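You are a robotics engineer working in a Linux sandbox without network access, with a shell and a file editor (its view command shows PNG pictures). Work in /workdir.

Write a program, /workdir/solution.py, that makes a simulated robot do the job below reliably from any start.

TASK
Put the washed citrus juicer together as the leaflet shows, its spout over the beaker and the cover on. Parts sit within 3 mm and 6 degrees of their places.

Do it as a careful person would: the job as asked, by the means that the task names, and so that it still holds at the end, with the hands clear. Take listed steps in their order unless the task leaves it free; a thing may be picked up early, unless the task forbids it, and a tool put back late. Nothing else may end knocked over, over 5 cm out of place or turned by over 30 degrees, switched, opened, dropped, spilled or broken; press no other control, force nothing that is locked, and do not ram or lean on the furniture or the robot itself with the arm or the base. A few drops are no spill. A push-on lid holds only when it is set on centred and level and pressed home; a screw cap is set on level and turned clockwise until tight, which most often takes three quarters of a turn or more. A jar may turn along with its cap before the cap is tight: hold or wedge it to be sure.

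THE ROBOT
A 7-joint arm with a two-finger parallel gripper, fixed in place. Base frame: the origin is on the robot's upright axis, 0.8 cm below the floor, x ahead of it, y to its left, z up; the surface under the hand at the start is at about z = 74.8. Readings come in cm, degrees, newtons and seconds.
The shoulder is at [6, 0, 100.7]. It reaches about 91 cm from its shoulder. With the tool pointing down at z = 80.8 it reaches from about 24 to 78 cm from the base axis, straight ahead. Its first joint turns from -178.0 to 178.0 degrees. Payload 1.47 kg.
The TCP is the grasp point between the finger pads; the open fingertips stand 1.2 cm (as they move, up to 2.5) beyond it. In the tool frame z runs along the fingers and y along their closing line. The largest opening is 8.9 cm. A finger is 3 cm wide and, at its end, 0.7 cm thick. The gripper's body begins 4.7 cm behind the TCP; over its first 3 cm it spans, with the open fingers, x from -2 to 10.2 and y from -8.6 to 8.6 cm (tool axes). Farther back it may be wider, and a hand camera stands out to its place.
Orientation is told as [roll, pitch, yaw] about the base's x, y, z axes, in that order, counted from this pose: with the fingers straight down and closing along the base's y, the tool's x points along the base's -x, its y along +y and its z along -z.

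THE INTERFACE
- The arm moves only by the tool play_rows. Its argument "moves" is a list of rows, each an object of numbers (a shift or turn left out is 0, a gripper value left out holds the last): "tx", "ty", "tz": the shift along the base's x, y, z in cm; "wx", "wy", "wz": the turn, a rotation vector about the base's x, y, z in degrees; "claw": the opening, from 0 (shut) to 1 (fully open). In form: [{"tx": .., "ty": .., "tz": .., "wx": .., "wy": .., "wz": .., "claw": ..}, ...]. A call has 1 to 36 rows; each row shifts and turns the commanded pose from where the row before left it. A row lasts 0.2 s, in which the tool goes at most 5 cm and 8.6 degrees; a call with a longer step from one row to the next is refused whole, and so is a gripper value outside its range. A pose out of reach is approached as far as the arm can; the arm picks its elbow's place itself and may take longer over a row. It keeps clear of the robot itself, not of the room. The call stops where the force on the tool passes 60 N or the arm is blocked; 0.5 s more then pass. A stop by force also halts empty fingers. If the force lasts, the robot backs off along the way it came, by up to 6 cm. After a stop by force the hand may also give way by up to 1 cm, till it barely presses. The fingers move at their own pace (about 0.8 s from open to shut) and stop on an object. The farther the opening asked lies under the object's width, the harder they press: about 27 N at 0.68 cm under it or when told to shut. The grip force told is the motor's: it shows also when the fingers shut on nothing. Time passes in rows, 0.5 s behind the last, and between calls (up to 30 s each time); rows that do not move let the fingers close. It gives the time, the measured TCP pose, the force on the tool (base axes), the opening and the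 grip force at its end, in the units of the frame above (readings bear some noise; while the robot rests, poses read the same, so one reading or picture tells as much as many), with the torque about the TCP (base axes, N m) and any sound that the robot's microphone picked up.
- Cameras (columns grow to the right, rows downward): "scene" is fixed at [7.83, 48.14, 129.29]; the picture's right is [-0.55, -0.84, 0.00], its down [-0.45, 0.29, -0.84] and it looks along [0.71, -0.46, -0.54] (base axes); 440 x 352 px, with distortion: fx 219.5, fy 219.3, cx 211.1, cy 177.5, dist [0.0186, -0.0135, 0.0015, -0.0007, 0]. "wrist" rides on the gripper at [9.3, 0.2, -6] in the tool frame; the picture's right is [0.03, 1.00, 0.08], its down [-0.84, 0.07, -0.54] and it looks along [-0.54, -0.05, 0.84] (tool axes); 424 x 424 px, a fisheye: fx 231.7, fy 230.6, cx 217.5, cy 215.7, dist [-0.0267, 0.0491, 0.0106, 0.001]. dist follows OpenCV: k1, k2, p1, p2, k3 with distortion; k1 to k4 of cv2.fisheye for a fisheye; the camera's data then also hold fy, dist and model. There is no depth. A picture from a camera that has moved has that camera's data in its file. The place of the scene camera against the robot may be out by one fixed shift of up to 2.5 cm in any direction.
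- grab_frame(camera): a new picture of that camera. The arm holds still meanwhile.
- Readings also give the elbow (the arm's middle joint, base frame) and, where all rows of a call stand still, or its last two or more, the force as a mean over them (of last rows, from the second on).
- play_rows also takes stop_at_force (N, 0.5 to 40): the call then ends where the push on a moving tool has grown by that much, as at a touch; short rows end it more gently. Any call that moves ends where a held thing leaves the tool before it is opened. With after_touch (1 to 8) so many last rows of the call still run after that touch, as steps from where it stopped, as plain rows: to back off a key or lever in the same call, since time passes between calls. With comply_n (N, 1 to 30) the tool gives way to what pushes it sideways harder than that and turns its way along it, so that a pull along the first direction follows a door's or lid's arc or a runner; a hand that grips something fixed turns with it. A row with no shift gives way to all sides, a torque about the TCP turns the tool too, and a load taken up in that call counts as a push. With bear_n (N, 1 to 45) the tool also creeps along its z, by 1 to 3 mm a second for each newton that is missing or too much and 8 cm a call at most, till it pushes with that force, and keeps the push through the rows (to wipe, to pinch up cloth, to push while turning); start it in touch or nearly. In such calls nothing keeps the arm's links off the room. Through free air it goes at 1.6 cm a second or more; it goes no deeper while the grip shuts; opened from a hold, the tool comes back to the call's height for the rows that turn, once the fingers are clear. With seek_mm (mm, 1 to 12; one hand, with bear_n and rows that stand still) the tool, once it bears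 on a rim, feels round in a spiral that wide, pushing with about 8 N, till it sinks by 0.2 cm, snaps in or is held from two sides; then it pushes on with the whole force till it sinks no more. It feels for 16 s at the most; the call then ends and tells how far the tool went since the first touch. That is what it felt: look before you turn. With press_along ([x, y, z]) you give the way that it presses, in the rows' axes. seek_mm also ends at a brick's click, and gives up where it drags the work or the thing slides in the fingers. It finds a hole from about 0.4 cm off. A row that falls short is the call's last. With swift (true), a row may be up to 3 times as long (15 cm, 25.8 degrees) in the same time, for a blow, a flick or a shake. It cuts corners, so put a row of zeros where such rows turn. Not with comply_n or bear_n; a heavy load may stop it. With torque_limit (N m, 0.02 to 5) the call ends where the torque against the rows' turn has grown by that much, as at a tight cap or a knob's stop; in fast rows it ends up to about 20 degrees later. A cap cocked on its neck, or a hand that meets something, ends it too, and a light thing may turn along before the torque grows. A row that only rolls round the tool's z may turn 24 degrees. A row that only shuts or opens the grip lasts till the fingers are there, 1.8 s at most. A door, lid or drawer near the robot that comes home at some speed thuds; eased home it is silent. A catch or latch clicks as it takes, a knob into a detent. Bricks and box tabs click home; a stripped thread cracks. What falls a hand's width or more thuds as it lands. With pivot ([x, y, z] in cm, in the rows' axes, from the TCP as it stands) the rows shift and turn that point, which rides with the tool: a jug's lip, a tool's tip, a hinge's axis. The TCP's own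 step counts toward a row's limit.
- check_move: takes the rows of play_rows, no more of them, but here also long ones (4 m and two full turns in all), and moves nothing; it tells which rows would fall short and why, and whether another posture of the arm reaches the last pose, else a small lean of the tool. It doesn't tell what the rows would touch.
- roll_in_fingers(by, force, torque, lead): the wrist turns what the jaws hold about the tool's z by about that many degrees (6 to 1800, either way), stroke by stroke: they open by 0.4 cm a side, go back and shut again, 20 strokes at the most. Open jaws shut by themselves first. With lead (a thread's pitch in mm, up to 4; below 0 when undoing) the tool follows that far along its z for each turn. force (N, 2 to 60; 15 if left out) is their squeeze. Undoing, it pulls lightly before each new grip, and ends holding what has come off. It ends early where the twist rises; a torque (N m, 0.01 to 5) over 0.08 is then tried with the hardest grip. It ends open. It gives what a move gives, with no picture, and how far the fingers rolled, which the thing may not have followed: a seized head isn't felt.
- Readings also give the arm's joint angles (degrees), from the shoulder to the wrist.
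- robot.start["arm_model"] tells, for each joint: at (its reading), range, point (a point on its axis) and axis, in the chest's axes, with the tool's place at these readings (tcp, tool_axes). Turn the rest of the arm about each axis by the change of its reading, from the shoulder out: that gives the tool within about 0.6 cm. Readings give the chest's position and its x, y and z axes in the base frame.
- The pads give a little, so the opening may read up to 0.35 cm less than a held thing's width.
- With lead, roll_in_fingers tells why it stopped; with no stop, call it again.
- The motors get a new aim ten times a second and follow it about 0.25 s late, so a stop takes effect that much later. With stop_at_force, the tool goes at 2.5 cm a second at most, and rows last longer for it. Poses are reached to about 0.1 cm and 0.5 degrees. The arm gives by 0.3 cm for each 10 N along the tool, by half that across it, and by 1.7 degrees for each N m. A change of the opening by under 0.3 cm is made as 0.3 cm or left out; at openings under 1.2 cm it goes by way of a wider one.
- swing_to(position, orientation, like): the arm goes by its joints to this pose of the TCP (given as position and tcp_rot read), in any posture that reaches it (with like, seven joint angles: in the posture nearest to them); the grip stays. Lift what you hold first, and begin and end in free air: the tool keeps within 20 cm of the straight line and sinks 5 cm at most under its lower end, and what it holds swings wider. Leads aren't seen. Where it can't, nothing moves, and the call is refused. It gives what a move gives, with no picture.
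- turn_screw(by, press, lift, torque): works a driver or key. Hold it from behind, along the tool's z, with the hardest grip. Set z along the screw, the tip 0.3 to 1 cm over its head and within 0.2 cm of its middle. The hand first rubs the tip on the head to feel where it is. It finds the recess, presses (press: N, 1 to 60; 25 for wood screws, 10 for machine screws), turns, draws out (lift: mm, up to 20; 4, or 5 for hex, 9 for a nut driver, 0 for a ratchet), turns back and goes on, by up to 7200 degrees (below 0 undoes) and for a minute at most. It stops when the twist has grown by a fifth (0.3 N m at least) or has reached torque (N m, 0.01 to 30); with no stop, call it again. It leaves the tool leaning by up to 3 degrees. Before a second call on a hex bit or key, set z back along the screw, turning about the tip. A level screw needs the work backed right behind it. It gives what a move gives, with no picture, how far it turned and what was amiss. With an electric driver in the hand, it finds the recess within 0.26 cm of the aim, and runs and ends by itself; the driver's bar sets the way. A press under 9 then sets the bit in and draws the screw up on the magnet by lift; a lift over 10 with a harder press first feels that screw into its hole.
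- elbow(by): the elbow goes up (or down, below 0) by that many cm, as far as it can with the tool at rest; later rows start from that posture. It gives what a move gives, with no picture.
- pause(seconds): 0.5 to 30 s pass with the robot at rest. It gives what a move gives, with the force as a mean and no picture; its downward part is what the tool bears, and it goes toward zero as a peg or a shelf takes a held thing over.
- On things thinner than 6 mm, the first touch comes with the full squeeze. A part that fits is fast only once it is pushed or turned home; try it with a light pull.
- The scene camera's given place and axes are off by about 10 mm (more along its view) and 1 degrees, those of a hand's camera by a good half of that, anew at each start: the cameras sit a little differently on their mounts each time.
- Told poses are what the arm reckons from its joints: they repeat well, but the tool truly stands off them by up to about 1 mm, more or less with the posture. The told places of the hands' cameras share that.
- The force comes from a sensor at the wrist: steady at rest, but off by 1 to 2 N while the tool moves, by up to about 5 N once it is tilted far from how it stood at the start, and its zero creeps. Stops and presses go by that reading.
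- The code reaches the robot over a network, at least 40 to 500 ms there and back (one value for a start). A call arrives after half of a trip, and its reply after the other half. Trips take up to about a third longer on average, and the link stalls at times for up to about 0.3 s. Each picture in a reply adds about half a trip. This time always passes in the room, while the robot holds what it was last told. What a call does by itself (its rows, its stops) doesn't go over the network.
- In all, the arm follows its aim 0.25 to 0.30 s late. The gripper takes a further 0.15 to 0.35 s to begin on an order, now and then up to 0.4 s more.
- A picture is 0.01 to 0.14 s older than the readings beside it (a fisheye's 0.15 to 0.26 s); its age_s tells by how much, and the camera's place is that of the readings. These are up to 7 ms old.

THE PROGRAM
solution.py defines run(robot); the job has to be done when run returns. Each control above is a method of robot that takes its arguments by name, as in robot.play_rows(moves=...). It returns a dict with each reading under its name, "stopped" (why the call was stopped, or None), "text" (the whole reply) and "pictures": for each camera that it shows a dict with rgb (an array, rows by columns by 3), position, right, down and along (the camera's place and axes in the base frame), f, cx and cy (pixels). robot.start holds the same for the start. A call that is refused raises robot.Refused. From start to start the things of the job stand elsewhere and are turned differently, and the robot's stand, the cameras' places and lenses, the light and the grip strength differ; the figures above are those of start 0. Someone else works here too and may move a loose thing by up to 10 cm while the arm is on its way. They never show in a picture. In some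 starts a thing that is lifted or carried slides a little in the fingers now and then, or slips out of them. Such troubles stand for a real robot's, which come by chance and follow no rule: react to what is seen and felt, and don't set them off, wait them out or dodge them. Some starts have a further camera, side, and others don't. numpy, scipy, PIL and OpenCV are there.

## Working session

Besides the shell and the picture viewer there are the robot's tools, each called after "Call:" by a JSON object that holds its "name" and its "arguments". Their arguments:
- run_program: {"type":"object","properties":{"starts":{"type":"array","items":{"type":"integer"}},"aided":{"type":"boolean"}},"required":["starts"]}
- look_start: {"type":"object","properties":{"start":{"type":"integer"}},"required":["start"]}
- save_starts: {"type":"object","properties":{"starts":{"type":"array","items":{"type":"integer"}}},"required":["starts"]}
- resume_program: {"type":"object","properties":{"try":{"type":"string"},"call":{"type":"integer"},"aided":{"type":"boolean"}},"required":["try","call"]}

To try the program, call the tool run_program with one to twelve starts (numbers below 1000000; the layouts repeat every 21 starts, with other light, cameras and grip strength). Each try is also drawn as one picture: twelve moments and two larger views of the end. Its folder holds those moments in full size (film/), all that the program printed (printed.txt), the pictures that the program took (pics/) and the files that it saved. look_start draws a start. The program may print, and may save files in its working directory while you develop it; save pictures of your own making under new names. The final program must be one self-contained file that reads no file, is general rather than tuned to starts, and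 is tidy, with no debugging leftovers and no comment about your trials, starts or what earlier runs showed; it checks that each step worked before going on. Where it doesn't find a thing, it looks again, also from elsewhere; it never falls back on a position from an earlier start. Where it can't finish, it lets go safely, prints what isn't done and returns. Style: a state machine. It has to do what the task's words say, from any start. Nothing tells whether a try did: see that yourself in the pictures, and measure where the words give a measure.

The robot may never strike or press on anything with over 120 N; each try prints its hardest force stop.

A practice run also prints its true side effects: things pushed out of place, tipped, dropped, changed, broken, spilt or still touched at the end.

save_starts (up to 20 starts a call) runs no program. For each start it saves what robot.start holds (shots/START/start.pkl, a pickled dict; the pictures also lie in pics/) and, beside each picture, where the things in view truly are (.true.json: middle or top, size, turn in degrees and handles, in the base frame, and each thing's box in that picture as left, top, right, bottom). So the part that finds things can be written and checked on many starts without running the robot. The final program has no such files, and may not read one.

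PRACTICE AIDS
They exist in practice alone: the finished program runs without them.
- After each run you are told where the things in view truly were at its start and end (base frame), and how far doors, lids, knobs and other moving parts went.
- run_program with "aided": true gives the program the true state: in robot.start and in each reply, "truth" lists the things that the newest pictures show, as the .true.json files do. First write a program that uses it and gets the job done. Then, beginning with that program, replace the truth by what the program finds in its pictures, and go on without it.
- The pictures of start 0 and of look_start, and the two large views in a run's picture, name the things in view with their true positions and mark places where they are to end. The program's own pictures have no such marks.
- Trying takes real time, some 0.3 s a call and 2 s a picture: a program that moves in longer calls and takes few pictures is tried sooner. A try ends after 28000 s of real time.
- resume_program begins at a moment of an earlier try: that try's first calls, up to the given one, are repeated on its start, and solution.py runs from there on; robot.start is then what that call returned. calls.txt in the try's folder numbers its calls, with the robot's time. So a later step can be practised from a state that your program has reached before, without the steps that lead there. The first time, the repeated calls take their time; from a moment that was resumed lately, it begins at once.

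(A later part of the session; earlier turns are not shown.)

```bash
cd /workdir && cat src/f_job.py | head -420
```

```text
# ---------------------------------------------------------------------------------------------
# The parts, in the leaflet's order; measures at nominal size
# ---------------------------------------------------------------------------------------------

GUIDED = (0.4, 4.5, 4.0)    # a part that its seat guides can only seem to be off, by this much


@dataclass
class Grasp:
    pose: np.ndarray        # of the tool, in the part's frame
    width: float
    cost: float


@dataclass
class Hold:
    """A way to hold an upright part."""
    width: float            # between the pads
    tips: float             # height of the fingertips above its foot
    pivot: float            # height at which tilted fingers cross its middle
    tilt: int = 20          # at most
    headings: range = range(0, 360, 15)     # of the camera's side, in the part's frame
    walls: tuple = (0.0,)   # how far to the side the wall stands, if it is pinched by that
    cost: float = 0.0

    def grasps(self, scale):
        for tilt, heading, side in product(range(0, self.tilt + 1, 10), self.headings, self.walls):
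            slant = np.radians(tilt)
            depth = ((self.pivot - self.tips) * scale - 1.45 * np.sin(slant)) / np.cos(slant)
            pose = (turn(Z * heading) @ shift(0, side * scale, self.pivot * scale)
                    @ tool_axes(0, tilt) @ shift(z=depth - fingertip(self.width * scale)))
            yield Grasp(pose, self.width * scale, self.cost + 0.08 * tilt)


def slanting_grasps(thing, waist, tilt=60):
    """Grasps of a fallen part from beyond its top, by which it can be turned upright."""
    width, slant = waist[0] * thing.scale, np.sin(np.radians(tilt))
    tips = transform(thing.frame, Z * waist[1])
    lowest = max(1.5 + (thing.foot + 0.25 - tips[2]) / slant, -0.5)
    for raised in np.arange(lowest, 1.0, 0.4):
        pose = (shift(*tips) @ tool_axes(bearing(-thing.pose[:3, 2]), tilt)
                @ shift(raised, 0, -fingertip(width)))
        yield Grasp(inv(thing.pose) @ pose, width, 2 * raised)


def steep_grasps(thing, waist):
    """Grasps of a fallen part from above, by its sides or by its ends."""
    by_sides = transform(thing.frame, Z * (waist[1] + 0.6)), waist[0] * thing.scale, 0
    by_ends = thing.middle, thing.shape.height * thing.scale, 90
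    for (point, width, heading), flip, aside, depth in product((by_sides, by_ends), (0, 180),
                                                               (-1, 0, 1), (0.55, 1.2)):
        tips = np.r_[point[:2], max(point[2] - depth, thing.foot + 0.25)]
        pose = (shift(*tips) @ tool_axes(bearing(thing.pose[:3, 2]) + heading + flip)
                @ shift(aside, 0, -fingertip(width)))
        yield Grasp(inv(thing.pose) @ pose, width, 0.08 * heading + abs(aside) - depth)


@dataclass
class Part:
    name: str
    base: str               # what it is lined up with
    seat: tuple             # y and z of its foot in the motor's frame
    entry: float            # how far above its seat it first meets what it fits
    period: float           # the turn after which it fits again; 0 if any turn fits
    holds: list
    sink: float = 0.0       # how far it has to slide down by itself, beyond the fingers' reach
    gap: float = 0.3        # how far above that it may seem to be when it is home
    waist: tuple = ()       # when it has fallen: its width, and from what height on it is held
    play: tuple = GUIDED    # by what shift, turn and lean it may seem off its place


PARTS = [
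    Part("drip pan", "motor", (-11.23, 0.68), 0.6, 90,
         [Hold(7.7, 0.65, 1.8, 20, range(0, 360, 90)),
          Hold(0.25, 0.65, 1.3, 20, range(0, 360, 90), (-3.75, 3.75), cost=7)],
         play=(0.4, 4.5, 12)),
    Part("drip grid", "motor", (-11.23, 1.06), 1.4, 180,
         [Hold(7.0, 1.42, 3.0, 20, range(90, 360, 180)),
          Hold(0.27, 1.42, 2.2, 20, range(90, 360, 180), (-3.35, 3.35), cost=7)]),
    Part("juice beaker", "drip grid", (-11.23, 2.08), 1.8, 0, [Hold(5.2, 3.5, 5.5, 30)],
         waist=(5.1, 2.4), play=(0.18, 4.5, 4)),
    Part("drive shaft", "motor", (0, 9.85), 1.4, 60, [Hold(SHAFT_FLATS, 5.1, 6.5, 30)],
         waist=(1.62, 2.8)),
    Part("juice bowl", "motor", (0, 9.87), 1.4, 360,
         [Hold(0.48, 2.7, 3.9, 40, range(-165, -74, 15), (5.95,)),      # with the spout in view
          Hold(0.48, 2.7, 3.9, 40, range(-105, -14, 15), (-5.95,)),
          Hold(0.48, 2.7, 3.9, 40, walls=(-5.95, 5.95), cost=3)], play=(0.4, 180, 3)),
    Part("pulp strainer", "juice bowl", (0, 11.27), 3.6, 0,
         [Hold(0.48, 0.6, 1.4, walls=(-5.53, 5.53))], sink=3.05),
    Part("small reamer", "drive shaft", (0, 14.77), 1.8, 60, [Hold(3.57, 0.06, 2.5)],
         waist=(3.57, 0)),
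    Part("large reamer", "small reamer", (0, 14.73), 2.0, 45, [Hold(5.43, 0.06, 2.5)],
         waist=(5.43, 0)),
    Part("dust cover", "juice bowl", (0, 13.97), 0.9, 0, [Hold(2.4, 6.42, 8.4, 40)],
         gap=0.48, play=(0.45, 4.5, 2.2)),
]
SEATS = {"motor": (0, 0), **{part.name: part.seat for part in PARTS}}
MOTOR_STUB = Hold(0.8, 10.1, 11.0, 0, range(30, 360, 60))
SPOUT = (0, -9.8, 10.1)     # where the fingertips straddle it, in the motor's frame
SPOUT_WIDTH = 1.72
SPOUT_PLAY = 3.2            # by how many degrees it may seem off its place


# ---------------------------------------------------------------------------------------------
# The job
# ---------------------------------------------------------------------------------------------

NOMINAL_TABLE = 74.5        # only a first guess for the search, which fits the height
TROUBLES_ALLOWED = 8        # for each part
LONGEST_SLIDE = 0.7         # a part that slides farther in the fingers is grasped anew
FAIR_EFFORT = 25            # a grasp that takes more than this would touch something
LONGEST_DRAW = 4.5          # how far the motor may be moved from its place


class Job:
    """The state machine.  Each state is a method that returns the next one, or None at the end.

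    find_motor > calibrate_camera > survey > (draw_motor), then for each part
    find_part > approach > take > carry > fit_in > square_up > let_go > inspect,
    after the bowl and the cover also check_spout > (turn_spout), and at last withdraw.
    Any trouble leads to recover, and from there to find_part, find_juicer or put_back.
    """

    def __init__(self, robot):
        self.robot, self.arm = robot, Arm(robot)
        self.bench = Bench(self.arm, robot.start)
        self.troubles = 0
        self.motor_views = []
        self.places = []                    # where parts are looked for
        self.last_seen = None               # where the part in turn was
        self.resting_place = None           # the pose in which it can be set down
        self.bumps = []                     # tool poses at which taking it failed
        self.overreach = np.zeros(3)        # by how much the motor's tongue is out of easy reach
        self.grasp, self.spin = None, 0
        self.spout_angle = np.inf           # off its place, once the cover is on
        self.opening = FULL_OPENING

    def run(self):
        state = self.find_motor
        while state:
            trace("STATE", state.__name__, self.part.name if self.left else "", tag=True)  # DEV
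            try:
                state = state()
            except (Trouble, self.robot.Refused) as trouble:
                print(f"{state.__name__}: {trouble}")
                trace("TROUBLE", state.__name__, trouble)  # DEV
                self.troubles += 1
                state = self.recover if self.troubles <= TROUBLES_ALLOWED + 3 else None
        if self.left:
            print("Not done: " + ", ".join(part.name for part in self.left))
        elif abs(self.spout_angle) >= SPOUT_PLAY:
            print("Not done: the spout does not stand straight over the beaker")
        else:
            print("The juicer is put together.")

    @property
    def left(self):
        return [part for part in PARTS if part.name not in self.bench.seated]

    @property
    def part(self):
        return self.left[0]

    @property
    def scale(self):
        return self.bench.motor.scale

    def seat(self, spin, above=0.0):
        """The part in turn where it belongs, or by a nominal height above that."""
        motor, base = self.bench.motor, self.bench.things[self.part.base]
        off_centre = origin(base.pose) - transform(motor.frame, (0, *SEATS[self.part.base]))
        place = (np.r_[0, self.part.seat] + Z * above) * self.scale
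        pose = shift(*off_centre[:2]) @ motor.pose @ shift(*place) @ turn(Z * spin)
        return Thing(SHAPES[self.part.name], pose, self.scale)

    def best_spin(self, grasp, width):
        """The least awkward of the turns at which the part fits, after the effort that it takes."""
        part = self.part
        return min((self.bench.effort(self.seat(spin, part.sink + 0.3), grasp, width, part.name), spin)
                   for spin in range(0, 360, part.period or 30))

    def search_missing(self, views, place):
        for part in sorted(self.left, key=lambda part: -SHAPES[part.name].girth):
            if part.name not in self.bench.things:
                self.bench.search(part.name, views, place)

    def watch_load(self):
        """Takes a picture, and makes sure by it and by the squeeze that the part is held."""
        view = self.bench.look()
        if not (self.arm.squeezing and self.bench.track_load(view)):
            raise Trouble(f"the {self.part.name} has slipped")
        return view

    def watch_juicer(self, view, in_front):
        """Tells whether the juicer is still there; the cover hides too much to refine its pose."""
        return self.bench.track_juicer(view, in_front, follow=self.part.name != "dust cover")

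    # States: finding things

    def find_motor(self):
        """Gets a rough idea of the motor's place; each new try looks from somewhere else."""
        bench = self.bench
        if self.troubles:
            place = bench.kinematics.shoulder + 55 * direction(wrap(35 * self.troubles - 35, 110))
            views = [bench.look_at(np.r_[place[:2], NOMINAL_TABLE], 0, 20, 42),
                     View(self.robot.grab_frame(camera="scene")["pictures"]["scene"])]
        else:
            pictures = self.robot.start["pictures"]
            views = [View(pictures["wrist"], self.arm.hand), View(pictures["scene"])]
        score, motor = max((bench.search_motor(view, NOMINAL_TABLE) for view in views), key=first)
        trace("motor", round(score, 2), thing=("motor", motor))  # DEV
        if score < 0.85 * SHAPES["motor"].proof:
            raise Trouble("the motor is not to be seen")
        bench.things["motor"] = motor
        return self.calibrate_camera

    def calibrate_camera(self):
        bench = self.bench
        views = [bench.look_at(bench.motor.middle, *vantage)
                 for vantage in ((125, 0, 26), (0, 5, 32), (-125, 0, 24))]
        mount = rough_mount(views)
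        for view in views:
            view.set_mount(mount)
        motor = home_in(bench.motor, views, 4.5, 0.5, turns=range(0, 360, 10), rise=4)
        motor, mount = calibrate(motor, views, mount, (10, 7, 5, 4, 3, 2, 2, 2))
        trace("calibrate", mount, [round(support(motor, [view]), 2) for view in views], thing=("motor", motor))  # DEV
        if min(support(motor, [view]) for view in views) < motor.shape.proof:
            raise Trouble("the motor is not where it seemed to be")
        bench.things["motor"], bench.mount, self.motor_views = motor, mount, views
        return self.survey

    def survey(self):
        """Finds the parts and their trays on both sides of the motor."""
        bench, shoulder = self.bench, self.bench.kinematics.shoulder
        azimuth = bearing(bench.motor.middle - shoulder)
        places = [shoulder + distance * direction(azimuth + side) for distance, side in
                  ((65, 27), (65, -27), (55, 0), (45, 45), (45, -45))]
        sights = [bench.look_over(place) for place in places[:2]]
        views = [view for view in sum(sights, []) if support(bench.motor, [view]) > 0.5]
        bench.things["motor"], bench.mount = calibrate(bench.motor, self.motor_views + views,
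                                                       bench.mount, (3, 2, 2, 2))
        trace("calibrate", bench.mount, len(views), bench.motor.scale, thing=("motor", bench.motor))  # DEV
        trays = []
        for place, views in zip(places, sights):
            for view in views:
                view.set_mount(bench.mount)
            known = list(bench.things)
            self.search_missing(views, place)
            if len(bench.others(*known)) > 1:
                trays.append(search_tray(views, bench.others(*known), bench.table))
        bench.trays, self.places = trays, places
        bench.explored = np.vstack([shoulder] + [thing.corners for thing in bench.things.values()])
        over_tongue = shift(*origin(self.seat(0, 10).pose)) @ tool_axes(0)
        self.troubles = 0
        self.overreach = origin(over_tongue) - origin(bench.kinematics.drawn_in(over_tongue, 44))
        return self.find_part

    def find_part(self):
        """Looks for missing parts, first where one was last seen and then all over the table."""
        bench = self.bench
        for place in ([] if self.last_seen is None else [self.last_seen]) + self.places:
            if all(part.name in bench.things for part in self.left):
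                break
            views = bench.look_over(place, 15 * ((1 + self.troubles) % 3))
            bench.forget_moved(views)
            self.search_missing(views, place)
            for part in self.left:
                if part.name not in bench.things and SHAPES[part.name].rests:
                    bench.search_fallen(part.name, views, place)
        if self.part.name not in bench.things:
            self.troubles += 2
            raise Trouble(f"the {self.part.name} is not to be seen")
        self.last_seen = bench.things[self.part.name].middle
        if self.overreach.any():
            return self.draw_motor
        return self.plan_stand_up if bench.things[self.part.name].fallen else self.plan_grasp

    def find_juicer(self):
        """Finds the juicer again after it was moved."""
        bench = self.bench
        views, others = [], bench.others("motor", *bench.seated)
        for vantage in ((110, 0, 30), (0, 10, 34), (-110, 0, 30)):
            views.append(bench.look_at(bench.motor.middle, *vantage))
            others += [bench.held] if bench.load else []
        seen = home_in(bench.juicer, views, 12, 0.5, others, span(40, 8), rise=0, aloft=True)
        trace("refound", round(support(seen, views, others, True), 2), thing=("motor", seen))  # DEV
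        if support(seen, views, others, aloft=True) < seen.shape.check:
            raise Trouble("the juicer is not to be seen")
        bench.move_juicer(seen.pose)
        if bench.load:
            return self.carry
        return self.find_part if self.left else self.check_spout

    def draw_motor(self):
        """Draws the motor a little nearer by its stub, so that the hand reaches over its tongue."""
        arm, bench = self.arm, self.bench
        grasp = min(MOTOR_STUB.grasps(self.scale),
                    key=lambda grasp: bench.strain(bench.motor.pose @ grasp.pose, bench.motor, "motor"))
        bench.travel(bench.motor.pose @ grasp.pose)
        if not bench.track_juicer(bench.look()):
            self.troubles += 1
            return self.find_juicer
        self.opening = grasp.width + 1.5
        arm.open_to(self.opening)
        if not bench.descend(bench.motor.pose @ grasp.pose):
            raise Trouble("the hand met something at the motor")
        arm.open_to(0)
        if abs(arm.opening - grasp.width) > 0.35:
            raise Trouble("the fingers did not close on the motor's stub")
        start, draw = arm.aim, shift(*-unit(self.overreach) * LONGEST_DRAW)
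        arm.feel(shift(z=0.25) @ start, shift(z=0.25) @ draw @ start, stride=0.2, force=30)
        arm.give_way()
        bench.move_juicer(shift(*(origin(arm.pose) - origin(start))[:2]) @ bench.motor.pose)
        self.overreach = np.zeros(3)
        self.clear_hand(self.opening)
        return self.find_juicer

    # States: one part

    def plan_grasp(self):
        """Chooses a grasp that suits both the part's place and its seat."""
        bench, part = self.bench, self.part
        if part.name == "juice bowl":
            bench.track_part(part.name, bench.look_down_on(bench.things[part.name]))
        thing, picks = bench.things[part.name], []
        for grasp in (grasp for hold in part.holds for grasp in hold.grasps(self.scale)):
            pose = thing.pose @ grasp.pose
            cost, opening = bench.tightness(pose, grasp.width, part.name)
            if np.isfinite(cost):
                cost += grasp.cost + 15 * self.bumps_at(pose) + bench.strain(pose, thing, part.name)
                picks.append((cost, grasp, opening))
        least = np.inf
        for cost, grasp, opening in sorted(picks, key=first):
            if cost >= least:
                break
            cost += self.best_spin(grasp.pose, grasp.width)[0]
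            if cost < least:
                least, self.grasp, self.opening = cost, grasp, opening
        if np.isinf(least):
            raise Trouble(f"there is no way to take the {part.name}")
        trace("plan", part.name, round(least, 1), "tilt", round(180 - lean(self.grasp.pose)), "width", round(self.grasp.width, 1), self.opening)  # DEV
        return self.approach

    def plan_stand_up(self):
        """Chooses how to take a fallen part, and where to set it upright.

        If there is no room for the slanting grasp that this needs, it is first laid elsewhere.
        """
        bench, name = self.bench, self.part.name
        thing = bench.things[name]

        def easiest(choices):
            return min(((grasp.cost + bench.effort(posed, grasp.pose, grasp.width, name)
                         + 15 * self.bumps_at(posed.pose @ grasp.pose), posed, grasp)
                        for posed, grasp in choices), key=first, default=(np.inf, None, None))

        def set_down(angle):
            return [bench.resting(thing.at(turn(Z * heading) @ turn(Y * angle)), place)
                    for place in bench.free_places(name) for heading in range(0, 360, 30)]

        self.troubles += 1
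        slanting = list(slanting_grasps(thing, self.part.waist))
        effort, _, self.grasp = easiest(product([thing], slanting))
        goals = set_down(max(lean(thing.pose) - 92, 0))     # a reamer rights itself from there
        if effort > FAIR_EFFORT:
            effort, _, self.grasp = easiest(product([thing], steep_grasps(thing, self.part.waist)))
            goals = [goal for goal in set_down(lean(thing.pose))
                     if easiest([(goal, slanting[0])])[0] < 0.6 * FAIR_EFFORT]
        further, goal, _ = easiest(product(goals, [self.grasp]))
        if np.isinf(effort + further):
            raise Trouble(f"there is no way to stand the {name} up")
        self.resting_place = goal.pose
        self.opening = bench.tightness(thing.pose @ self.grasp.pose, self.grasp.width, name)[1]
        trace("stand", name, round(effort, 1), round(further, 1), "tilt", round(180 - lean(thing.pose @ self.grasp.pose)), "width", round(self.grasp.width, 1), self.opening, goal.middle, len(goals))  # DEV
        return self.approach

    def bumps_at(self, pose):
        """How often taking the part has failed with the tool near this pose."""
        return sum(norm(origin(pose) - origin(bump)) < 2 and abs(pose[:, 1] @ bump[:, 1]) > 0.9
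                   for bump in self.bumps)

    def approach(self):
        bench = self.bench
        bench.travel(bench.things[self.part.name].pose @ self.grasp.pose)
        view = bench.look()
        if not self.aim_at_part(view) or bench.forget_moved([view]):
            raise Trouble("things are not as they seemed")
        self.arm.open_to(self.opening)
        return self.take

    def aim_at_part(self, view):
        """Follows the part with the chosen grasp; tells whether that still holds."""
        bench, name = self.bench, self.part.name
        before = bench.things[name].pose
        bench.track_part(name, view)
        turned = yaw(inv(before) @ bench.things[name].pose)
        if name not in SQUARE:
            self.grasp = replace(self.grasp, pose=turn(Z * -turned) @ self.grasp.pose)
        return self.part.period < 360 or abs(turned) < 8

    def lower_to_part(self, height):
        """Goes down to that height above the grasp; gives the part as it is seen from there."""
        bench, name = self.bench, self.part.name
        pose = bench.things[name].pose @ self.grasp.pose
        if not bench.descend(shift(z=height) @ pose):
            self.bumps.append(pose)
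            raise Trouble(f"the hand met something at the {name}")
        if not self.aim_at_part(bench.look()):
            raise Trouble(f"the {name} is not turned as it seemed")
        return bench.things[name]

    def take(self):
        arm, bench, name = self.arm, self.bench, self.part.name
        thing = bench.things[name]
        thing = self.lower_to_part(thing.top + 1 - bench.underside(thing.pose @ self.grasp.pose))
        if norm(self.lower_to_part(0).middle - thing.middle) > 0.45:
            raise Trouble(f"the {name} has moved")
        if name == "drive shaft" and not thing.fallen:
            thing = self.square_to_flats(thing)
```

```bash
cd /workdir && cat src/f_job.py | sed -n 420,650p
```

```text
            thing = self.square_to_flats(thing)
        arm.open_to(self.grasp.width - 0.7)
        if not arm.squeezing or abs(arm.opening - self.grasp.width) > 0.35:
            self.bumps.append(arm.pose)
            raise Trouble(f"the fingers did not close on the {name}")
        hold = inv(arm.pose) @ thing.pose
        hold[1, 3] = inv(self.grasp.pose)[1, 3]
        bench.load = bench.things.pop(name).at(hold)
        trace("width", name, round(arm.opening - self.grasp.width, 2))  # DEV
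        if thing.fallen:
            return self.put_back
        self.resting_place = thing.pose
        return self.carry

    def square_to_flats(self, shaft):
        """Gauges the shaft's hexagon from three sides, and turns the fingers onto two flats."""
        arm, start, widths = self.arm, self.arm.aim, []

        def turn_fingers(angle):
            if not arm.feel(shaft.pose @ turn(Z * angle) @ inv(shaft.pose) @ start):
                raise Trouble("the hand met something at the drive shaft")

        probes, flats = np.array([0, 20, -20]), span(30, 0.5)
        for angle in probes:
            turn_fingers(angle)
            arm.open_to(0.3)
            widths.append(arm.opening)
            arm.open_to(2.5)
        expected = (SHAFT_FLATS * self.scale / np.cos(np.pi / 6)
                    * np.cos(np.radians(30 - abs(wrap(probes - flats[:, None], 60)))))
        turn_fingers(flats[(expected - widths).std(axis=1).argmin()])
        return shaft.at(shaft.pose @ turn(Z * bearing((inv(shaft.pose) @ arm.pose)[:3, 1])))

    def carry(self):
        bench, part = self.bench, self.part
        bench.rise()
        self.watch_load()
        if (bench.load.pose @ self.grasp.pose)[2, 3] > LONGEST_SLIDE:
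            self.troubles += 1
            return self.put_back
        awkwardness, self.spin = self.best_spin(inv(bench.load.pose), self.grasp.width)
        if np.isinf(awkwardness):
            raise Trouble(f"the {part.name} cannot be set down as it is held")
        bench.travel(self.seat(self.spin).pose @ inv(bench.load.pose))
        if not self.watch_juicer(self.watch_load(), bench.held):
            raise Trouble("the juicer is not where it was")
        if not bench.descend(self.seat(self.spin, part.entry + 1).pose @ inv(bench.load.pose)):
            raise Trouble(f"the {part.name} met something on its way down")
        return self.fit_in

    def fit_in(self):
        """Lowers the part until it bears; if that is too early, feels round for its seat.

        Feeling round would turn the bowl, so what goes onto that is first tried without.
        """
        arm, bench, part = self.arm, self.bench, self.part
        self.watch_juicer(self.watch_load(), bench.held)
        home = self.seat(self.spin, part.sink).foot

        def gap():
            held = bench.held
            return held.pose[2, 3] + held.shape.girth * np.sin(np.radians(lean(held.pose))) / 2 - home

        for offset in [np.zeros(3)] + [0.25 * direction(angle) for angle in (90, 210, 330)]:
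            clear = self.seat(self.spin, part.entry + 0.35).pose @ shift(*offset) @ inv(bench.load.pose)
            arm.move(shift(z=max(clear[2, 3] - arm.aim[2, 3], 0)) @ arm.aim, clear, stride=0.5)
            for seeking in (False, True)[:1 if part.base == "juice bowl" and self.troubles < 2 else 2]:
                if seeking:
                    arm.seek()
                depth = max(bench.held.pose[2, 3] - home, 0) + (0 if part.sink else 0.8)
                bears = not arm.feel(shift(z=-depth) @ arm.aim, stride=0.15, force=3)
                if part.name != "drip pan":         # this low, it cannot be told from its seat
                    self.watch_load()
                trace("gap", part.name, round(gap(), 2), offset, seeking, thing=(part.name, bench.held), rel=part)  # DEV
                if gap() < part.gap and (bears or part.sink):
                    return self.square_up
        bench.rise()
        raise Trouble(f"the {part.name} does not go home")

    def square_up(self):
        """Takes out the twist that a part may have got in the fingers.

        That of the shaft cannot be seen, so it is set midway between its stops on the stub.
        """
        arm, bench = self.arm, self.bench
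        seat, axis = self.seat(self.spin).pose, origin(bench.held.pose)
        stops = []
        for way in (1, -1, 1, -1) if self.part.name == "drive shaft" else ():
            arm.turn_to_stop(axis, way)
            stops.append(yaw(inv(seat) @ bench.held.pose))
            if np.ptp(stops) > 0.8 * SHAFT_PLAY:
                break
        twist = (min(stops, default=0) + max(stops, default=0)) / 2 - yaw(inv(seat) @ bench.held.pose)
        if self.part.period and abs(twist) > 1.8:
            trace("twist", round(twist, 1), np.round(stops, 1))  # DEV
            lift, goal = shift(z=0.25), about(axis, turn(Z * twist)) @ arm.aim
            if not arm.feel(lift @ arm.aim, lift @ goal, force=8):
                raise Trouble(f"the {self.part.name} does not turn into line")
            arm.feel(goal, stride=0.15, force=3)
        return self.let_go

    def let_go(self):
        self.release()
        return self.inspect

    def release(self):
        bench = self.bench
        bench.things[self.part.name], self.last_seen = bench.held, bench.held.middle
        bench.load = None
        self.clear_hand(self.arm.opening + 1)

    def clear_hand(self, opening):
        """Opens the fingers that far, goes up, and opens them fully."""
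        self.arm.open_to(opening)
        self.bench.rise()
        self.arm.open_to(FULL_OPENING)

    def inspect(self):
        """Checks that the part sits in its place, from more sides if one view leaves a doubt."""
        bench, part = self.bench, self.part
        bench.things.pop(part.name)
        views = [bench.look()]
        self.watch_juicer(views[0], self.seat(self.spin))
        seat, others = self.seat(self.spin), bench.others()
        bench.things[part.name] = seat
        if part.name in ("juice bowl", "dust cover"):
            views.append(bench.look_down_on(seat))
        play = np.multiply(part.play, 1 + 0.07 * min(self.troubles, 4))
        for side in (70, -70, None):
            seen, leaning = (fit(seat, views, spread, others, aloft=True, windows=(3, 2, 2, 2))
                             for spread in ([0.3, 0.3, 0, 0, 0, 3], [0.3, 0.3, 0, 3, 3, 0]))
            off = inv(seat.pose) @ seen.pose
            there = support(seen, views, others, aloft=True) > seen.shape.check
            trace("placed", part.name, len(views), round(support(seen, views, others, True), 2), origin(off)[:2], round(yaw(off), 1), round(lean(leaning.pose), 1), thing=(part.name, seen), rel=part)  # DEV
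            if there and np.all([norm(origin(off)), abs(yaw(off)), lean(leaning.pose)] < play):
                bench.things[part.name] = seat.at(halfway(seat.pose, seen.pose))
                bench.seated.append(part.name)
                self.troubles, self.bumps, self.last_seen, self.spout_angle = 0, [], None, np.inf
                return self.check_spout if part.name in ("juice bowl", "dust cover") else self.find_part
            if side:
                views.append(bench.look_at(seat.middle, side, 15, 21))
        bench.things[part.name], bench.sightings[part.name] = seen, views
        if not there:
            bench.things.pop(part.name)
        raise Trouble(f"the {part.name} does not sit in its place")

    # States: the spout, and the end

    def straddling(self, angle=0.0):
        """The tool's pose with the fingers about the spout, if that is turned by this angle."""
        return (self.bench.motor.pose @ turn(Z * angle) @ shift(*np.multiply(SPOUT, self.scale))
                @ tool_axes(-90) @ shift(z=-fingertip(SPOUT_WIDTH)))

    def check_spout(self):
        """Looks at the spout from the front; the bowl turns easily, so this is repeated at the end."""
        bench = self.bench
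        bench.travel(self.straddling())
        views, others = [bench.look()], bench.others("juice bowl")
        if not bench.track_juicer(views[0]):
            raise Trouble("the juicer is not where it was")
        bowl = best_turn(bench.things["juice bowl"], views, others, aloft=True)
        bowl = fit(bowl, views, [0, 0, 0, 0, 0, 3], others, aloft=True, windows=(3, 2, 2))
        bench.things["juice bowl"] = bowl
        self.spout_angle = yaw(inv(bench.motor.pose) @ bowl.pose)
        trace("spout", round(self.spout_angle, 1), round(turn_evidence(bowl, views, others, True)), thing=("juice bowl", bowl), rel=PARTS[4])  # DEV
        if abs(self.spout_angle) >= SPOUT_PLAY and self.troubles < 4:
            return self.turn_spout
        self.troubles = 0
        return self.find_part if self.left else self.withdraw

    def turn_spout(self):
        """Shuts the fingers lightly on the spout and takes it round to its place."""
        arm, bench = self.arm, self.bench
        self.troubles += 1
        width = SPOUT_WIDTH * self.scale
        self.opening = width + 2
        bench.travel(self.straddling(self.spout_angle))
        if not bench.descend(self.straddling(self.spout_angle)):
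            raise Trouble("the hand met something at the spout")
        arm.open_to(width - 0.3, rows=15)
        if not arm.squeezing or abs(arm.opening - width) > 0.3:
            raise Trouble("the fingers did not close on the spout")
        if not arm.feel(*map(self.straddling, np.linspace(self.spout_angle, 0, 8)), force=6):
            raise Trouble("the spout does not turn into line")
        self.clear_hand(self.opening)
        return self.check_spout

    def withdraw(self):
        self.bench.look()  # DEV
        self.bench.rise(headroom=10)

    # States: after a trouble

    def recover(self):
        arm, bench = self.arm, self.bench
        giving_up = self.troubles > TROUBLES_ALLOWED
        if not self.places:
            return None if giving_up else self.find_motor
        if bench.load:
            seen = bench.track_load(bench.look())
            if arm.squeezing and seen and self.troubles % 3 and not giving_up:
                return self.find_juicer
            if arm.squeezing and (seen or arm.opening > 0.1):
                return self.put_back
            self.last_seen, bench.load = bench.held.middle, None
        self.clear_hand(max(arm.opening, self.opening))
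        if giving_up:
            return self.withdraw
        if not self.left:
            return self.find_juicer
        bench.forget_moved([bench.look()])
        return self.find_part

    def put_back(self):
        """Sets the part down on its tray, to look at it and grasp it anew."""
        bench = self.bench
        pose = self.resting_place @ inv(bench.load.pose)
        bench.travel(pose)
        if bench.descend(shift(z=1) @ pose):
            self.arm.feel(shift(z=-0.5) @ pose, stride=0.15, force=3)
        self.release()
        bench.things.pop(self.part.name)
        self.bumps.append(pose)
        return self.withdraw if self.troubles > TROUBLES_ALLOWED else self.find_part


def run(robot):
    Job(robot).run()
```

```bash
cd /workdir && cat src/e_bench.py; cat tools/exp.py
```

```text
# ---------------------------------------------------------------------------------------------
# The bench: what stands where, and how the hand gets about over it
# ---------------------------------------------------------------------------------------------

HEADROOM = 3.0              # between the highest thing and whatever travels over it
SQUARE = ("drip pan", "drip grid")
SLIP_DOUBT = (0.15, 0.15, 0.04, 0.01, 0.008, 0.004)     # per cm and degree, in the tool's axes


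class Bench:
    def __init__(self, arm, start):
        self.arm, self.kinematics = arm, arm.kinematics
        self.things = {}                    # by name; a part that is lost or held is not here
        self.sightings = {}                 # the views that show a loose part at its place
        self.seated = []                    # the names of the parts that are on the motor
        self.trays = []
        self.load = None                    # what the fingers hold, in the tool frame
        self.explored = self.kinematics.shoulder[None]
        self.mount = np.zeros(6)
        self.camera = transform(inv(arm.pose), start["pictures"]["wrist"]["position"])
        self.fixed_cameras = [np.array(picture["position"])
                              for name, picture in start["pictures"].items() if name != "wrist"]

    @property
    def motor(self):
        return self.things["motor"]

    @property
    def juicer(self):
        return self.motor.joined([self.things[name] for name in self.seated])

    @property
    def table(self):
        return self.motor.pose[2, 3]

    @property
    def held(self):
        return self.load.at(self.arm.pose @ self.load.pose)

    def others(self, *names):
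        """All that stands on the table, but for the named things."""
        return [thing for name, thing in self.things.items() if name not in names] + self.trays

    def floor(self, point):
        """The height of the tray or the table under a point."""
        return self.table + TRAY_FLOOR * any(
            np.all(abs(tray.locate(point)[:2]) < tray.shape.corners.max(axis=0)[:2])
            for tray in self.trays)

    def resting(self, thing, place):
        """The thing, turned as it is, on the tray or the table with its middle over this place."""
        offset = np.r_[(place - thing.middle)[:2], self.floor(place) - thing.foot]
        return thing.at(shift(*offset) @ thing.pose)

    def move_juicer(self, pose):
        """Notes the motor's new pose; the parts on it go along."""
        change = pose @ inv(self.motor.pose)
        for name in ["motor"] + self.seated:
            self.things[name] = self.things[name].at(change @ self.things[name].pose)

    # Getting about

    def underside(self, pose):
        """The height of the lowest point of the hand and its load."""
        points = hand_points(2.0)
        if self.load:
            points = np.vstack([points, self.load.corners])
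        return transform(pose, points)[:, 2].min()

    def ascent(self, pose, headroom=HEADROOM):
        """The way up from a pose until all is cleared; it bends inward where the reach ends."""
        top = max((thing.top for thing in self.things.values()), default=0)
        rise = max(0, top + headroom - self.underside(pose))
        return [self.kinematics.drawn_in(shift(z=height) @ pose)
                for height in np.linspace(0, rise, 2 + int(rise / 2.5))[1:]]

    def rise(self, headroom=HEADROOM):
        way = self.ascent(self.arm.aim, headroom)
        if way[-1][2, 3] > self.arm.aim[2, 3] + 0.3 and not self.arm.move(*way):
            raise Trouble("the hand was stopped on its way up")

    def travel(self, pose):
        """Goes up, and across to where the way down to the pose begins."""
        start, end = self.arm.aim[:3, 2], pose[:3, 2]
        pitch = np.degrees(np.arccos(np.clip(start @ end, -1, 1)))
        if pitch > 50:                      # in one swing the tool would sag too far
            half_turned = turn(unit(np.cross(start, end)) * pitch / 2) @ self.arm.aim
            self.travel(shift(*origin(pose + self.arm.aim) / 2 - origin(half_turned)) @ half_turned)
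            return self.travel(pose)
        for headroom in (HEADROOM, HEADROOM + 6):
            self.rise(headroom)
            goal = self.ascent(pose, headroom)[-1]
            joints = self.kinematics.posture(goal)
            if joints is None:
                raise Trouble("no posture of the arm suits")
            heights = [self.underside(self.kinematics.forward(between)[0])
                       for between in np.linspace(self.arm.joints, joints, 12)]
            if min(heights) > min(heights[0], heights[-1]) - HEADROOM / 2:
                break
        if not self.arm.swing(goal, joints):
            raise Trouble("the hand was stopped on its way across")

    def descend(self, pose):
        """Goes down to a pose, stopping at a touch; tells whether it arrived."""
        way = [stop for stop in self.ascent(pose)[::-1] if stop[2, 3] < self.arm.aim[2, 3] - 1]
        return self.arm.feel(*way, pose)

    def tightness(self, pose, width, name):
        """How close the hand comes to other things at this pose, and its best opening there."""
        def at(opening):
            points = transform(pose, np.vstack([hand_points(opening), hand_points(round(width, 1))]))
            rooms = {other: other.distance(points) for other in self.others(name)}
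            if any(room < -0.15 and other not in self.trays for other, room in rooms.items()):
                return np.inf
            room = min(rooms.values())
            return 4 * max(1.2 - room, 0) + 100 * max(0.25 - room, 0) + 3 / (opening - width)

        openings = {min(round(width + spare, 1), FULL_OPENING) for spare in (1, 1.4, 2)}
        return min((at(opening), opening) for opening in openings)

    def strain(self, pose, thing, name):
        """How hard it is for the arm to lift a thing straight off, or lower it to, this pose."""
        tops = [other.top for other in self.others(name)
                if norm((other.middle - thing.middle)[:2]) < other.size + thing.size + 3]
        above = shift(z=max(tops + [thing.foot + 1.5]) + 1.5 - thing.foot) @ pose
        postures = [self.kinematics.posture(end) for end in (pose, above)]
        if any(joints is None for joints in postures):
            return np.inf
        _, _, _, elbow, _, wrist, roll = abs(np.transpose(postures))
        sides = ConvexHull(self.explored[:, :2]).equations

        def overhang(points):
            return (points[:, :2] @ sides[:, :2].T + sides[:, 2]).max(initial=0)

        low_wrist, forearm = (transform(end, Z * np.arange(-35, 0, 5)[:, None]) for end in (pose, above))
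        low_wrist = low_wrist[low_wrist[:, 2] < self.table + 28]
        to_camera = min((norm(forearm - eye, axis=1).min() for eye in self.fixed_cameras), default=99)
        return np.maximum([0.3 * overhang(transform(pose, hand_points(5.0))), 5 * (overhang(low_wrist) - 8),
                           0.5 * (16 - to_camera), 0.2 * (25 - wrist.min()),
                           0.05 * (55 - elbow.min()), 3 * (44 - elbow.min()),
                           0.002 * roll.max(), 0.06 * (roll.max() - 135)], 0).sum()

    def effort(self, thing, grasp, width, name):
        """How awkward it is to take or set down a thing with the tool at `grasp` in its frame."""
        tightness = self.tightness(thing.pose @ grasp, width, name)[0]
        return tightness if np.isinf(tightness) else tightness + self.strain(thing.pose @ grasp, thing, name)

    def free_places(self, name):
        """The places on the trays that are farthest from other things."""
        places = np.vstack([transform(tray.pose, box(span(x - 5, 2.5), span(y - 5, 2.5), [0]))
                            for tray in self.trays for x, y, _ in [tray.shape.corners.max(axis=0)]])
        room = np.min([norm((places - other.middle)[:, :2], axis=1) - other.shape.radius
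                       for other in self.others(name) if other not in self.trays], axis=0)
        return places[np.argsort(-room)[:8]]

    # Looking

    def look(self):
        picture = self.arm.picture()
        return View(picture, self.arm.hand, self.mount)

    def look_at(self, point, side, tilt, distance):
        """A view of the point, with the camera turned by `side` from the far side of the hand."""
        heading = bearing(self.kinematics.outward(point)) + side
        sight = self.camera + distance * unit(np.array([-0.45, 0, 0.9]))
        self.travel(shift(*point) @ tool_axes(heading, tilt) @ shift(*-sight))
        return self.look()

    def look_down_on(self, thing):
        """A view from straight above, a little toward the side of the spout."""
        return self.look_at(transform(thing.frame, (0, -4, 1)), 0, 27, 25)

    def look_over(self, point, variation=0):
        """Three views of the place about a point, with the hand kept on the motor's side."""
        outward = self.kinematics.outward
        side = 1 if np.cross(outward(point), outward(self.motor.middle))[2] > 0 else -1
        return [self.look_at(np.r_[point[:2], self.table + 2], side * (angle - variation), tilt, far)
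                for angle, tilt, far in ((130, 0, 35), (70, 5, 33), (0, 32, 33))]

    def search_motor(self, view, table):
        """The best match for the motor in one view, with its support."""
        def in_reach(places):
            distance = norm(self.kinematics.outward(places), axis=-1)
            return (distance > 25) & (distance < 82)

        motor = Thing(SHAPES["motor"], shift(self.kinematics.shoulder[0] + 25, 0, table), 1.03)
        found = [home_in(motor.at(shift(*peak)), [view], 1.5, 0.5, turns=range(0, 360, 15), rise=1)
                 for peak in ring_peaks(motor, [view], 75, 0.7, in_reach)[:4]]
        return max(((support(thing, [view]), thing) for thing in found), key=first, default=(0, None))

    def search(self, name, views, middle):
        """Looks for a loose part that stands upright about a place, and notes it if it is there."""
        shape, others = SHAPES[name], self.others()
        sought = Thing(shape, shift(*middle[:2], self.table + TRAY_FLOOR), self.motor.scale)

        def vacant(places):
            return np.all([norm((places - origin(other.pose))[..., :2], axis=-1)
                           > other.shape.girth + shape.girth - 1 for other in self.things.values()], 0)

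        def settled(peak):
            turns = np.arange(0, shape.period, 7.5) if name in SQUARE else (0,)
            thing = home_in(sought.at(shift(*peak)), views, 3.6 if name in SQUARE else 1.2, 0.2,
                            others, turns, rise=0.2)
            expected = self.floor(origin(thing.pose)) if self.trays else sought.foot
            stands = [fit(thing.at(shift(z=floor - thing.foot) @ thing.pose), views,
                          [1, 1, 0, 0, 0, 0], others) for floor in (sought.foot, self.table)]
            return max(((support(stand, views, others) - 0.25 * abs(stand.foot - expected), stand)
                        for stand in stands), key=first)

        peaks = ring_peaks(sought, views, 26, 0.3, vacant, others)
        for batch in (peaks[:3], peaks[3:7]):
            found = [settled(peak) for peak in batch]
            score, thing = max(found, key=first, default=(0, None))
            trace("search", name, np.round([f[0] for f in found], 2), thing=(name, thing))  # DEV
            if score > shape.proof:
                self.things[name] = thing if name in SQUARE else best_turn(thing, views, others)
                self.sightings[name] = list(views)
                return

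    def search_fallen(self, name, views, middle):
        """As `search`, for a part that lies on its side."""
        shape, others = SHAPES[name], self.others()
        lying = [Thing(shape, turn(Z * heading) @ turn(Y * rest), self.motor.scale)
                 for heading in range(0, 360, 15) for rest in shape.rests]

        def best_about(place):
            poses = [self.resting(thing, place).pose for thing in lying]
            thing = scan(lying[0].at(poses[0]), views, poses, box(span(4, 0.5), span(4, 0.5), [0]), 0.5)
            thing = fit_fallen(self.resting(thing, thing.middle), views, others)
            free = min(other.distance(thing.middle[None]) for other in others) > 0.4 * shape.girth
            return support(thing, views, others) * free, thing

        found = [best_about(place) for place in middle + box(span(16, 8), span(16, 8), [0])]
        score, thing = max(found, key=first)
        trace("fallen", name, np.round(sorted(f[0] for f in found)[-5:], 2), thing.middle, round(lean(thing.pose)))  # DEV
        if score > shape.proof:
            self.things[name], self.sightings[name] = thing, list(views)

    def forget_moved(self, views):
        """Forgets the loose parts that these views should show and do not; tells if there are any."""
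        moved = []
        for name in set(self.things) - {"motor", *self.seated}:
            thing, others = self.things[name], self.others(name)
            clear = [view for view in views if norm(thing.middle - view.eye) < 42
                     and outline(thing, view, others).share > 0.8]
            seen = fit(thing, clear, [0.3, 0.3, 0, 0, 0, 0], others)
            if clear and support(seen, clear, others) < 0.6 * thing.shape.check:
                trace("moved", name, round(support(seen, clear, others), 2), thing=(name, seen))  # DEV
                moved.append(self.things.pop(name))
        return bool(moved)

    def track_part(self, name, view):
        """Refines the pose of a loose part with a new view; forgets the part if it has gone."""
        thing, others = self.things.pop(name), self.others()
        seen = fit(thing, [view], [0.5, 0.5, 0, 0, 0, 3 * (name in SQUARE)], others)
        views = self.sightings[name] + [view]
        if thing.fallen:
            seen = fit_fallen(seen, [view], others)
        elif thing.shape.period and name not in SQUARE:
            seen = fit(best_turn(seen, views, others), views, [0, 0, 0, 0, 0, 3], others, axes=seen.pose)
            seen = fit(seen, [view], [0.3, 0.3, 0, 0, 0, 0], others)
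        closest = fit(seen, [view], [0.2, 0.2, 0.2, 0, 0, 0], others, windows=(3, 2))
        score = max(support(closest, [view], others, aloft) for aloft in (False, True))
        trace("track", name, round(score, 2), origin(seen.pose) - origin(thing.pose), thing=(name, seen))  # DEV
        if score < thing.shape.check:
            raise Trouble(f"the {name} is not where it was")
        self.things[name], self.sightings[name] = seen, views

    def track_juicer(self, view, *in_front, follow=True):
        """Refines the juicer's pose with a new view; tells whether it still stands there."""
        juicer, others = self.juicer, self.others("motor", *self.seated) + list(in_front)
        if len(outline(juicer, view, others).points) < 100:
            return True
        seen = fit(juicer, [view], [0.5, 0.5, 0, 0, 0, 3], others, aloft=True)
        trace("juicer", round(support(seen, [view], others, True), 2), origin(seen.pose) - origin(juicer.pose), thing=("motor", seen))  # DEV
        if support(seen, [view], others, aloft=True) < juicer.shape.check:
            return False
        if follow:
            pushed = norm(seen.corners - juicer.corners, axis=1).max() > 0.4
            self.move_juicer(seen.pose if pushed else halfway(juicer.pose, seen.pose))
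        return True

    def track_load(self, view):
        """Follows the load as it slides, twists or tips in the fingers; False if it is not there."""
        held, others = self.held, self.others()
        if outline(held, view, others).share < 0.2:
            return True
        pads = self.arm.pose @ shift(z=fingertip(self.arm.opening) - 0.5)

        def slid(turns, across, spread):
            poses = [pads @ turn(vector) @ inv(pads) @ held.pose for vector in turns]
            slides = box(span(across, 0.15), [0], span(1.8, 0.15)) @ pads[:3, :3].T
            return fit(scan(held, [view], poses, slides, 0.15, others, aloft=True),
                       [view], spread, others, aloft=True, axes=pads)

        def merit(guess):
            change = inv(pads) @ guess.pose @ inv(held.pose) @ pads
            doubt = abs(np.r_[origin(change), rotation_vector(change)]) @ SLIP_DOUBT
            return support(guess, [view], others, aloft=True) - doubt

        guesses = [fit(held, [view], [0.3, 0.3, 0, 0, 0, 0], others, aloft=True),
                   slid(box([0], [0], span(9, 3)), 0, [0.2, 0.2, 0.5, 0, 0, 3]),
                   slid(box([0], span(24, 3), [0]), 0.9, [0.5, 0.2, 0.5, 2, 5, 2])]
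        score, seen = max(((merit(guess) - 0.03 * rank, guess) for rank, guess in enumerate(guesses)),
                          key=first)
        trace("load", np.round([merit(g) for g in guesses], 2), origin(seen.pose) - origin(held.pose), thing=(None, seen))  # DEV
        if score < 0.7 * held.shape.check:
            return False
        self.load = seen.at(inv(self.arm.pose) @ seen.pose)
        return True

# ---- experiment: lay parts on their side first ----
RealJob=Job
class Job(RealJob):
    todo=['large reamer','small reamer','drive shaft','juice beaker'];laid=False
    @property
    def left(s):
        return [p for p in PARTS if p.name in s.todo[:1]] if s.todo and len(s.bench.seated)>1 else RealJob.left.fget(s)
    def plan_grasp(s):
        if s.laid:
            trace('UPRIGHT',s.todo[0],SPY.truth[s.todo[0]]);s.todo=s.todo[1:];s.laid=False;s.troubles=0;s.bumps=[]
            return s.find_part if s.todo else None
        return RealJob.plan_grasp(s)
    def recover(s):
        if s.laid and s.troubles>6:
            trace('GAVE UP',s.todo[0],SPY.truth[s.todo[0]]);s.todo=s.todo[1:];s.laid=False;s.troubles=0;s.bumps=[];s.bench.load=None;s.clear_hand(s.opening)
            return s.find_part if s.todo else None
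        return RealJob.recover(s)
    def carry(s):
        if len(s.bench.seated)<2:return RealJob.carry(s)
        arm,b=s.arm,s.bench;rng=np.random.default_rng(int(abs(arm.pose[0,3])*1000));n=s.part.name;C=[]
        for p in list(b.free_places(n)[::2])+[b.held.middle]:
            for h in range(0,360,30):
                T=tool_axes(h,80);th=b.resting(b.load.at(T@b.load.pose),p);P=th.pose@inv(b.load.pose);P=shift(z=b.table+1.9-b.underside(P))@P
                C.append((b.effort(th.at(P@b.load.pose),inv(b.load.pose),s.grasp.width,n)+rng.uniform(0,12),P))
        P=min(C,key=first)[1];b.travel(P);b.descend(P);s.release();b.things.pop(n);s.laid=True;s.troubles=0;s.places=s.places[:1]
        b.look();trace('dropped',n,SPY.truth[n],s.last_seen)
        return s.find_part
```

```bash
cd /workdir && grep -n "def fit_fallen" -A22 src/c_vision.py; grep -n "def scan" -A32 src/c_vision.py; cat tools/fl.sh; cat tools/ed.py; grep -n "rests\|proof" src/b_shapes.py
```

```text
231:def fit_fallen(thing, views, others):
232-    """As `fit`, for a thing that lies on its side, perhaps propped on a tray's rim."""
233-    axes = shift(*thing.middle) @ turn(Z * bearing(thing.pose[:3, 2])) @ turn(Y * 90)
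234-    return fit(thing, views, [0.2 * (len(views) > 1), 1, 1, 10, 3 * (len(views) > 1), 0], others, axes=axes)
235-
236-
237-def calibrate(motor, views, mount, windows):
238-    """Fits the motor's pose and size and the camera's mount, with the fingers as a gauge."""
239-    def changed(values):
240-        for view in views:
241-            view.set_mount(values[:6])
242-        return Thing(motor.shape, motor.pose @ motion(values[6:12]), motor.scale + values[12])
243-
244-    def measure(values, window):
245-        found = find_edges(changed(values), views, window)
246-        fingers = [edges for view in views for edges in find_edges(view.hand, [view], window)]
247-
248-        def misfit(trial):
249-            frame = changed(trial).frame
250-            return np.concatenate([edges.misfit(frame) for edges in found]
251-                                  + [edges.misfit(edges.view.hand.pose) for edges in fingers])
252-        return np.concatenate([[]] + [edges.strength for edges in found + fingers]), misfit
253-
259:def scan(thing, views, poses, shifts, step, others=(), aloft=False):
260-    """The best match among the given poses, each tried with all the shifts (`step` apart)."""
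261-    images, best, best_score = {}, thing, -np.inf
262-    for pose in poses:
263-        trial, total, count = thing.at(pose), np.zeros(len(shifts)), 10
264-        for view in views:
265-            line = outline(trial, view, others, aloft)
266-            thin = slice(None, None, 1 + len(line.points) // 120)
267-            points, tones = transform(trial.frame, line.points[thin]), line.tones[thin]
268-            gap = max(1.0, 0.6 * step * view.focus[0] / norm(thing.middle - view.eye))
269-            out = gap * unit(view.project(points + 0.02 * line.normals[thin] @ pose[:3, :3].T)
270-                             - view.project(points))
271-            for tone in set(tones):
272-                if (view, tone) not in images:
273-                    images[view, tone] = view.relative(tone, 0.6 * gap)
274-                rows, image = tones == tone, images[view, tone]
275-                pixels = view.project(points[rows] + shifts[:, None])
276-                drop = np.nan_to_num(sample(image, pixels - out[rows], np.nan)
277-                                     - sample(image, pixels + out[rows], np.nan))
278-                total += np.tanh((abs(drop) - 0.04 if tone == EITHER else drop) / 0.25).sum(axis=1)
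279-            count += len(points)
280-        if total.max() / count > best_score:
281-            best, best_score = thing.at(shift(*shifts[total.argmax()]) @ pose), total.max() / count
282-    return best
283-
284-
285-def ring_peaks(thing, views, reach, cell, allowed, others=()):
286-    """The likeliest places of an upright thing within `reach` of where it is thought to be."""
287-    tone, *slices = thing.shape.rings
288-    slices = np.array(slices) * thing.scale
289-    border = int(slices[:, 2].max() / cell) + 2
290-    steps = span(reach + border * cell, cell)
291-    plane = origin(thing.pose) + steps[:, None, None] * X + steps[:, None] * Y
for d in /workdir/runs/$1*; do echo "== $d"; grep -E "^(fallen|stand|dropped|UPRIGHT|GAVE|TROUBLE)" $d/trace.txt | sed "s/{'name': '[a-z ]*', //; s/'size.*'yaw'/yaw/; s/, 'foot.*}//; s/'//g; s/it found no way.*/NOWAY/; s/TROUBLE/T/" | cut -c1-120 | uniq -c | sed 's/^ *1 //; s/^ *//' ; done
class F:
    def __init__(s,n):
        import glob;s.p=glob.glob(f'/workdir/src/{n}_*.py')[0];s.s=open(s.p).read()
    def __call__(s,a,b):
        assert s.s.count(a)==1,(s.s.count(a),a);s.s=s.s.replace(a,b);open(s.p,'w').write(s.s)
    def between(s,a,b,new):
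        assert s.s.count(a)==1,(s.s.count(a),a);i=s.s.index(a);j=s.s.index(b,i);s.s=s.s[:i]+new+s.s[j:];open(s.p,'w').write(s.s)
101:    proof: float = 0.58     # the support from which it counts as found in a search
103:    rests: tuple = ()       # the leans at which it can lie on its side
185:        60, (LIGHT, (0, 1.2, 2.4), (1.0, 1.2, 2.4), (2.9, 0, 1.4)), 0.53, rests=(122,)),
188:        45, (ORANGE, (0, 2.1, 3.4), (1.0, 2.1, 3.4), (3.4, 1.0, 2.4)), rests=(116, 130)),
```

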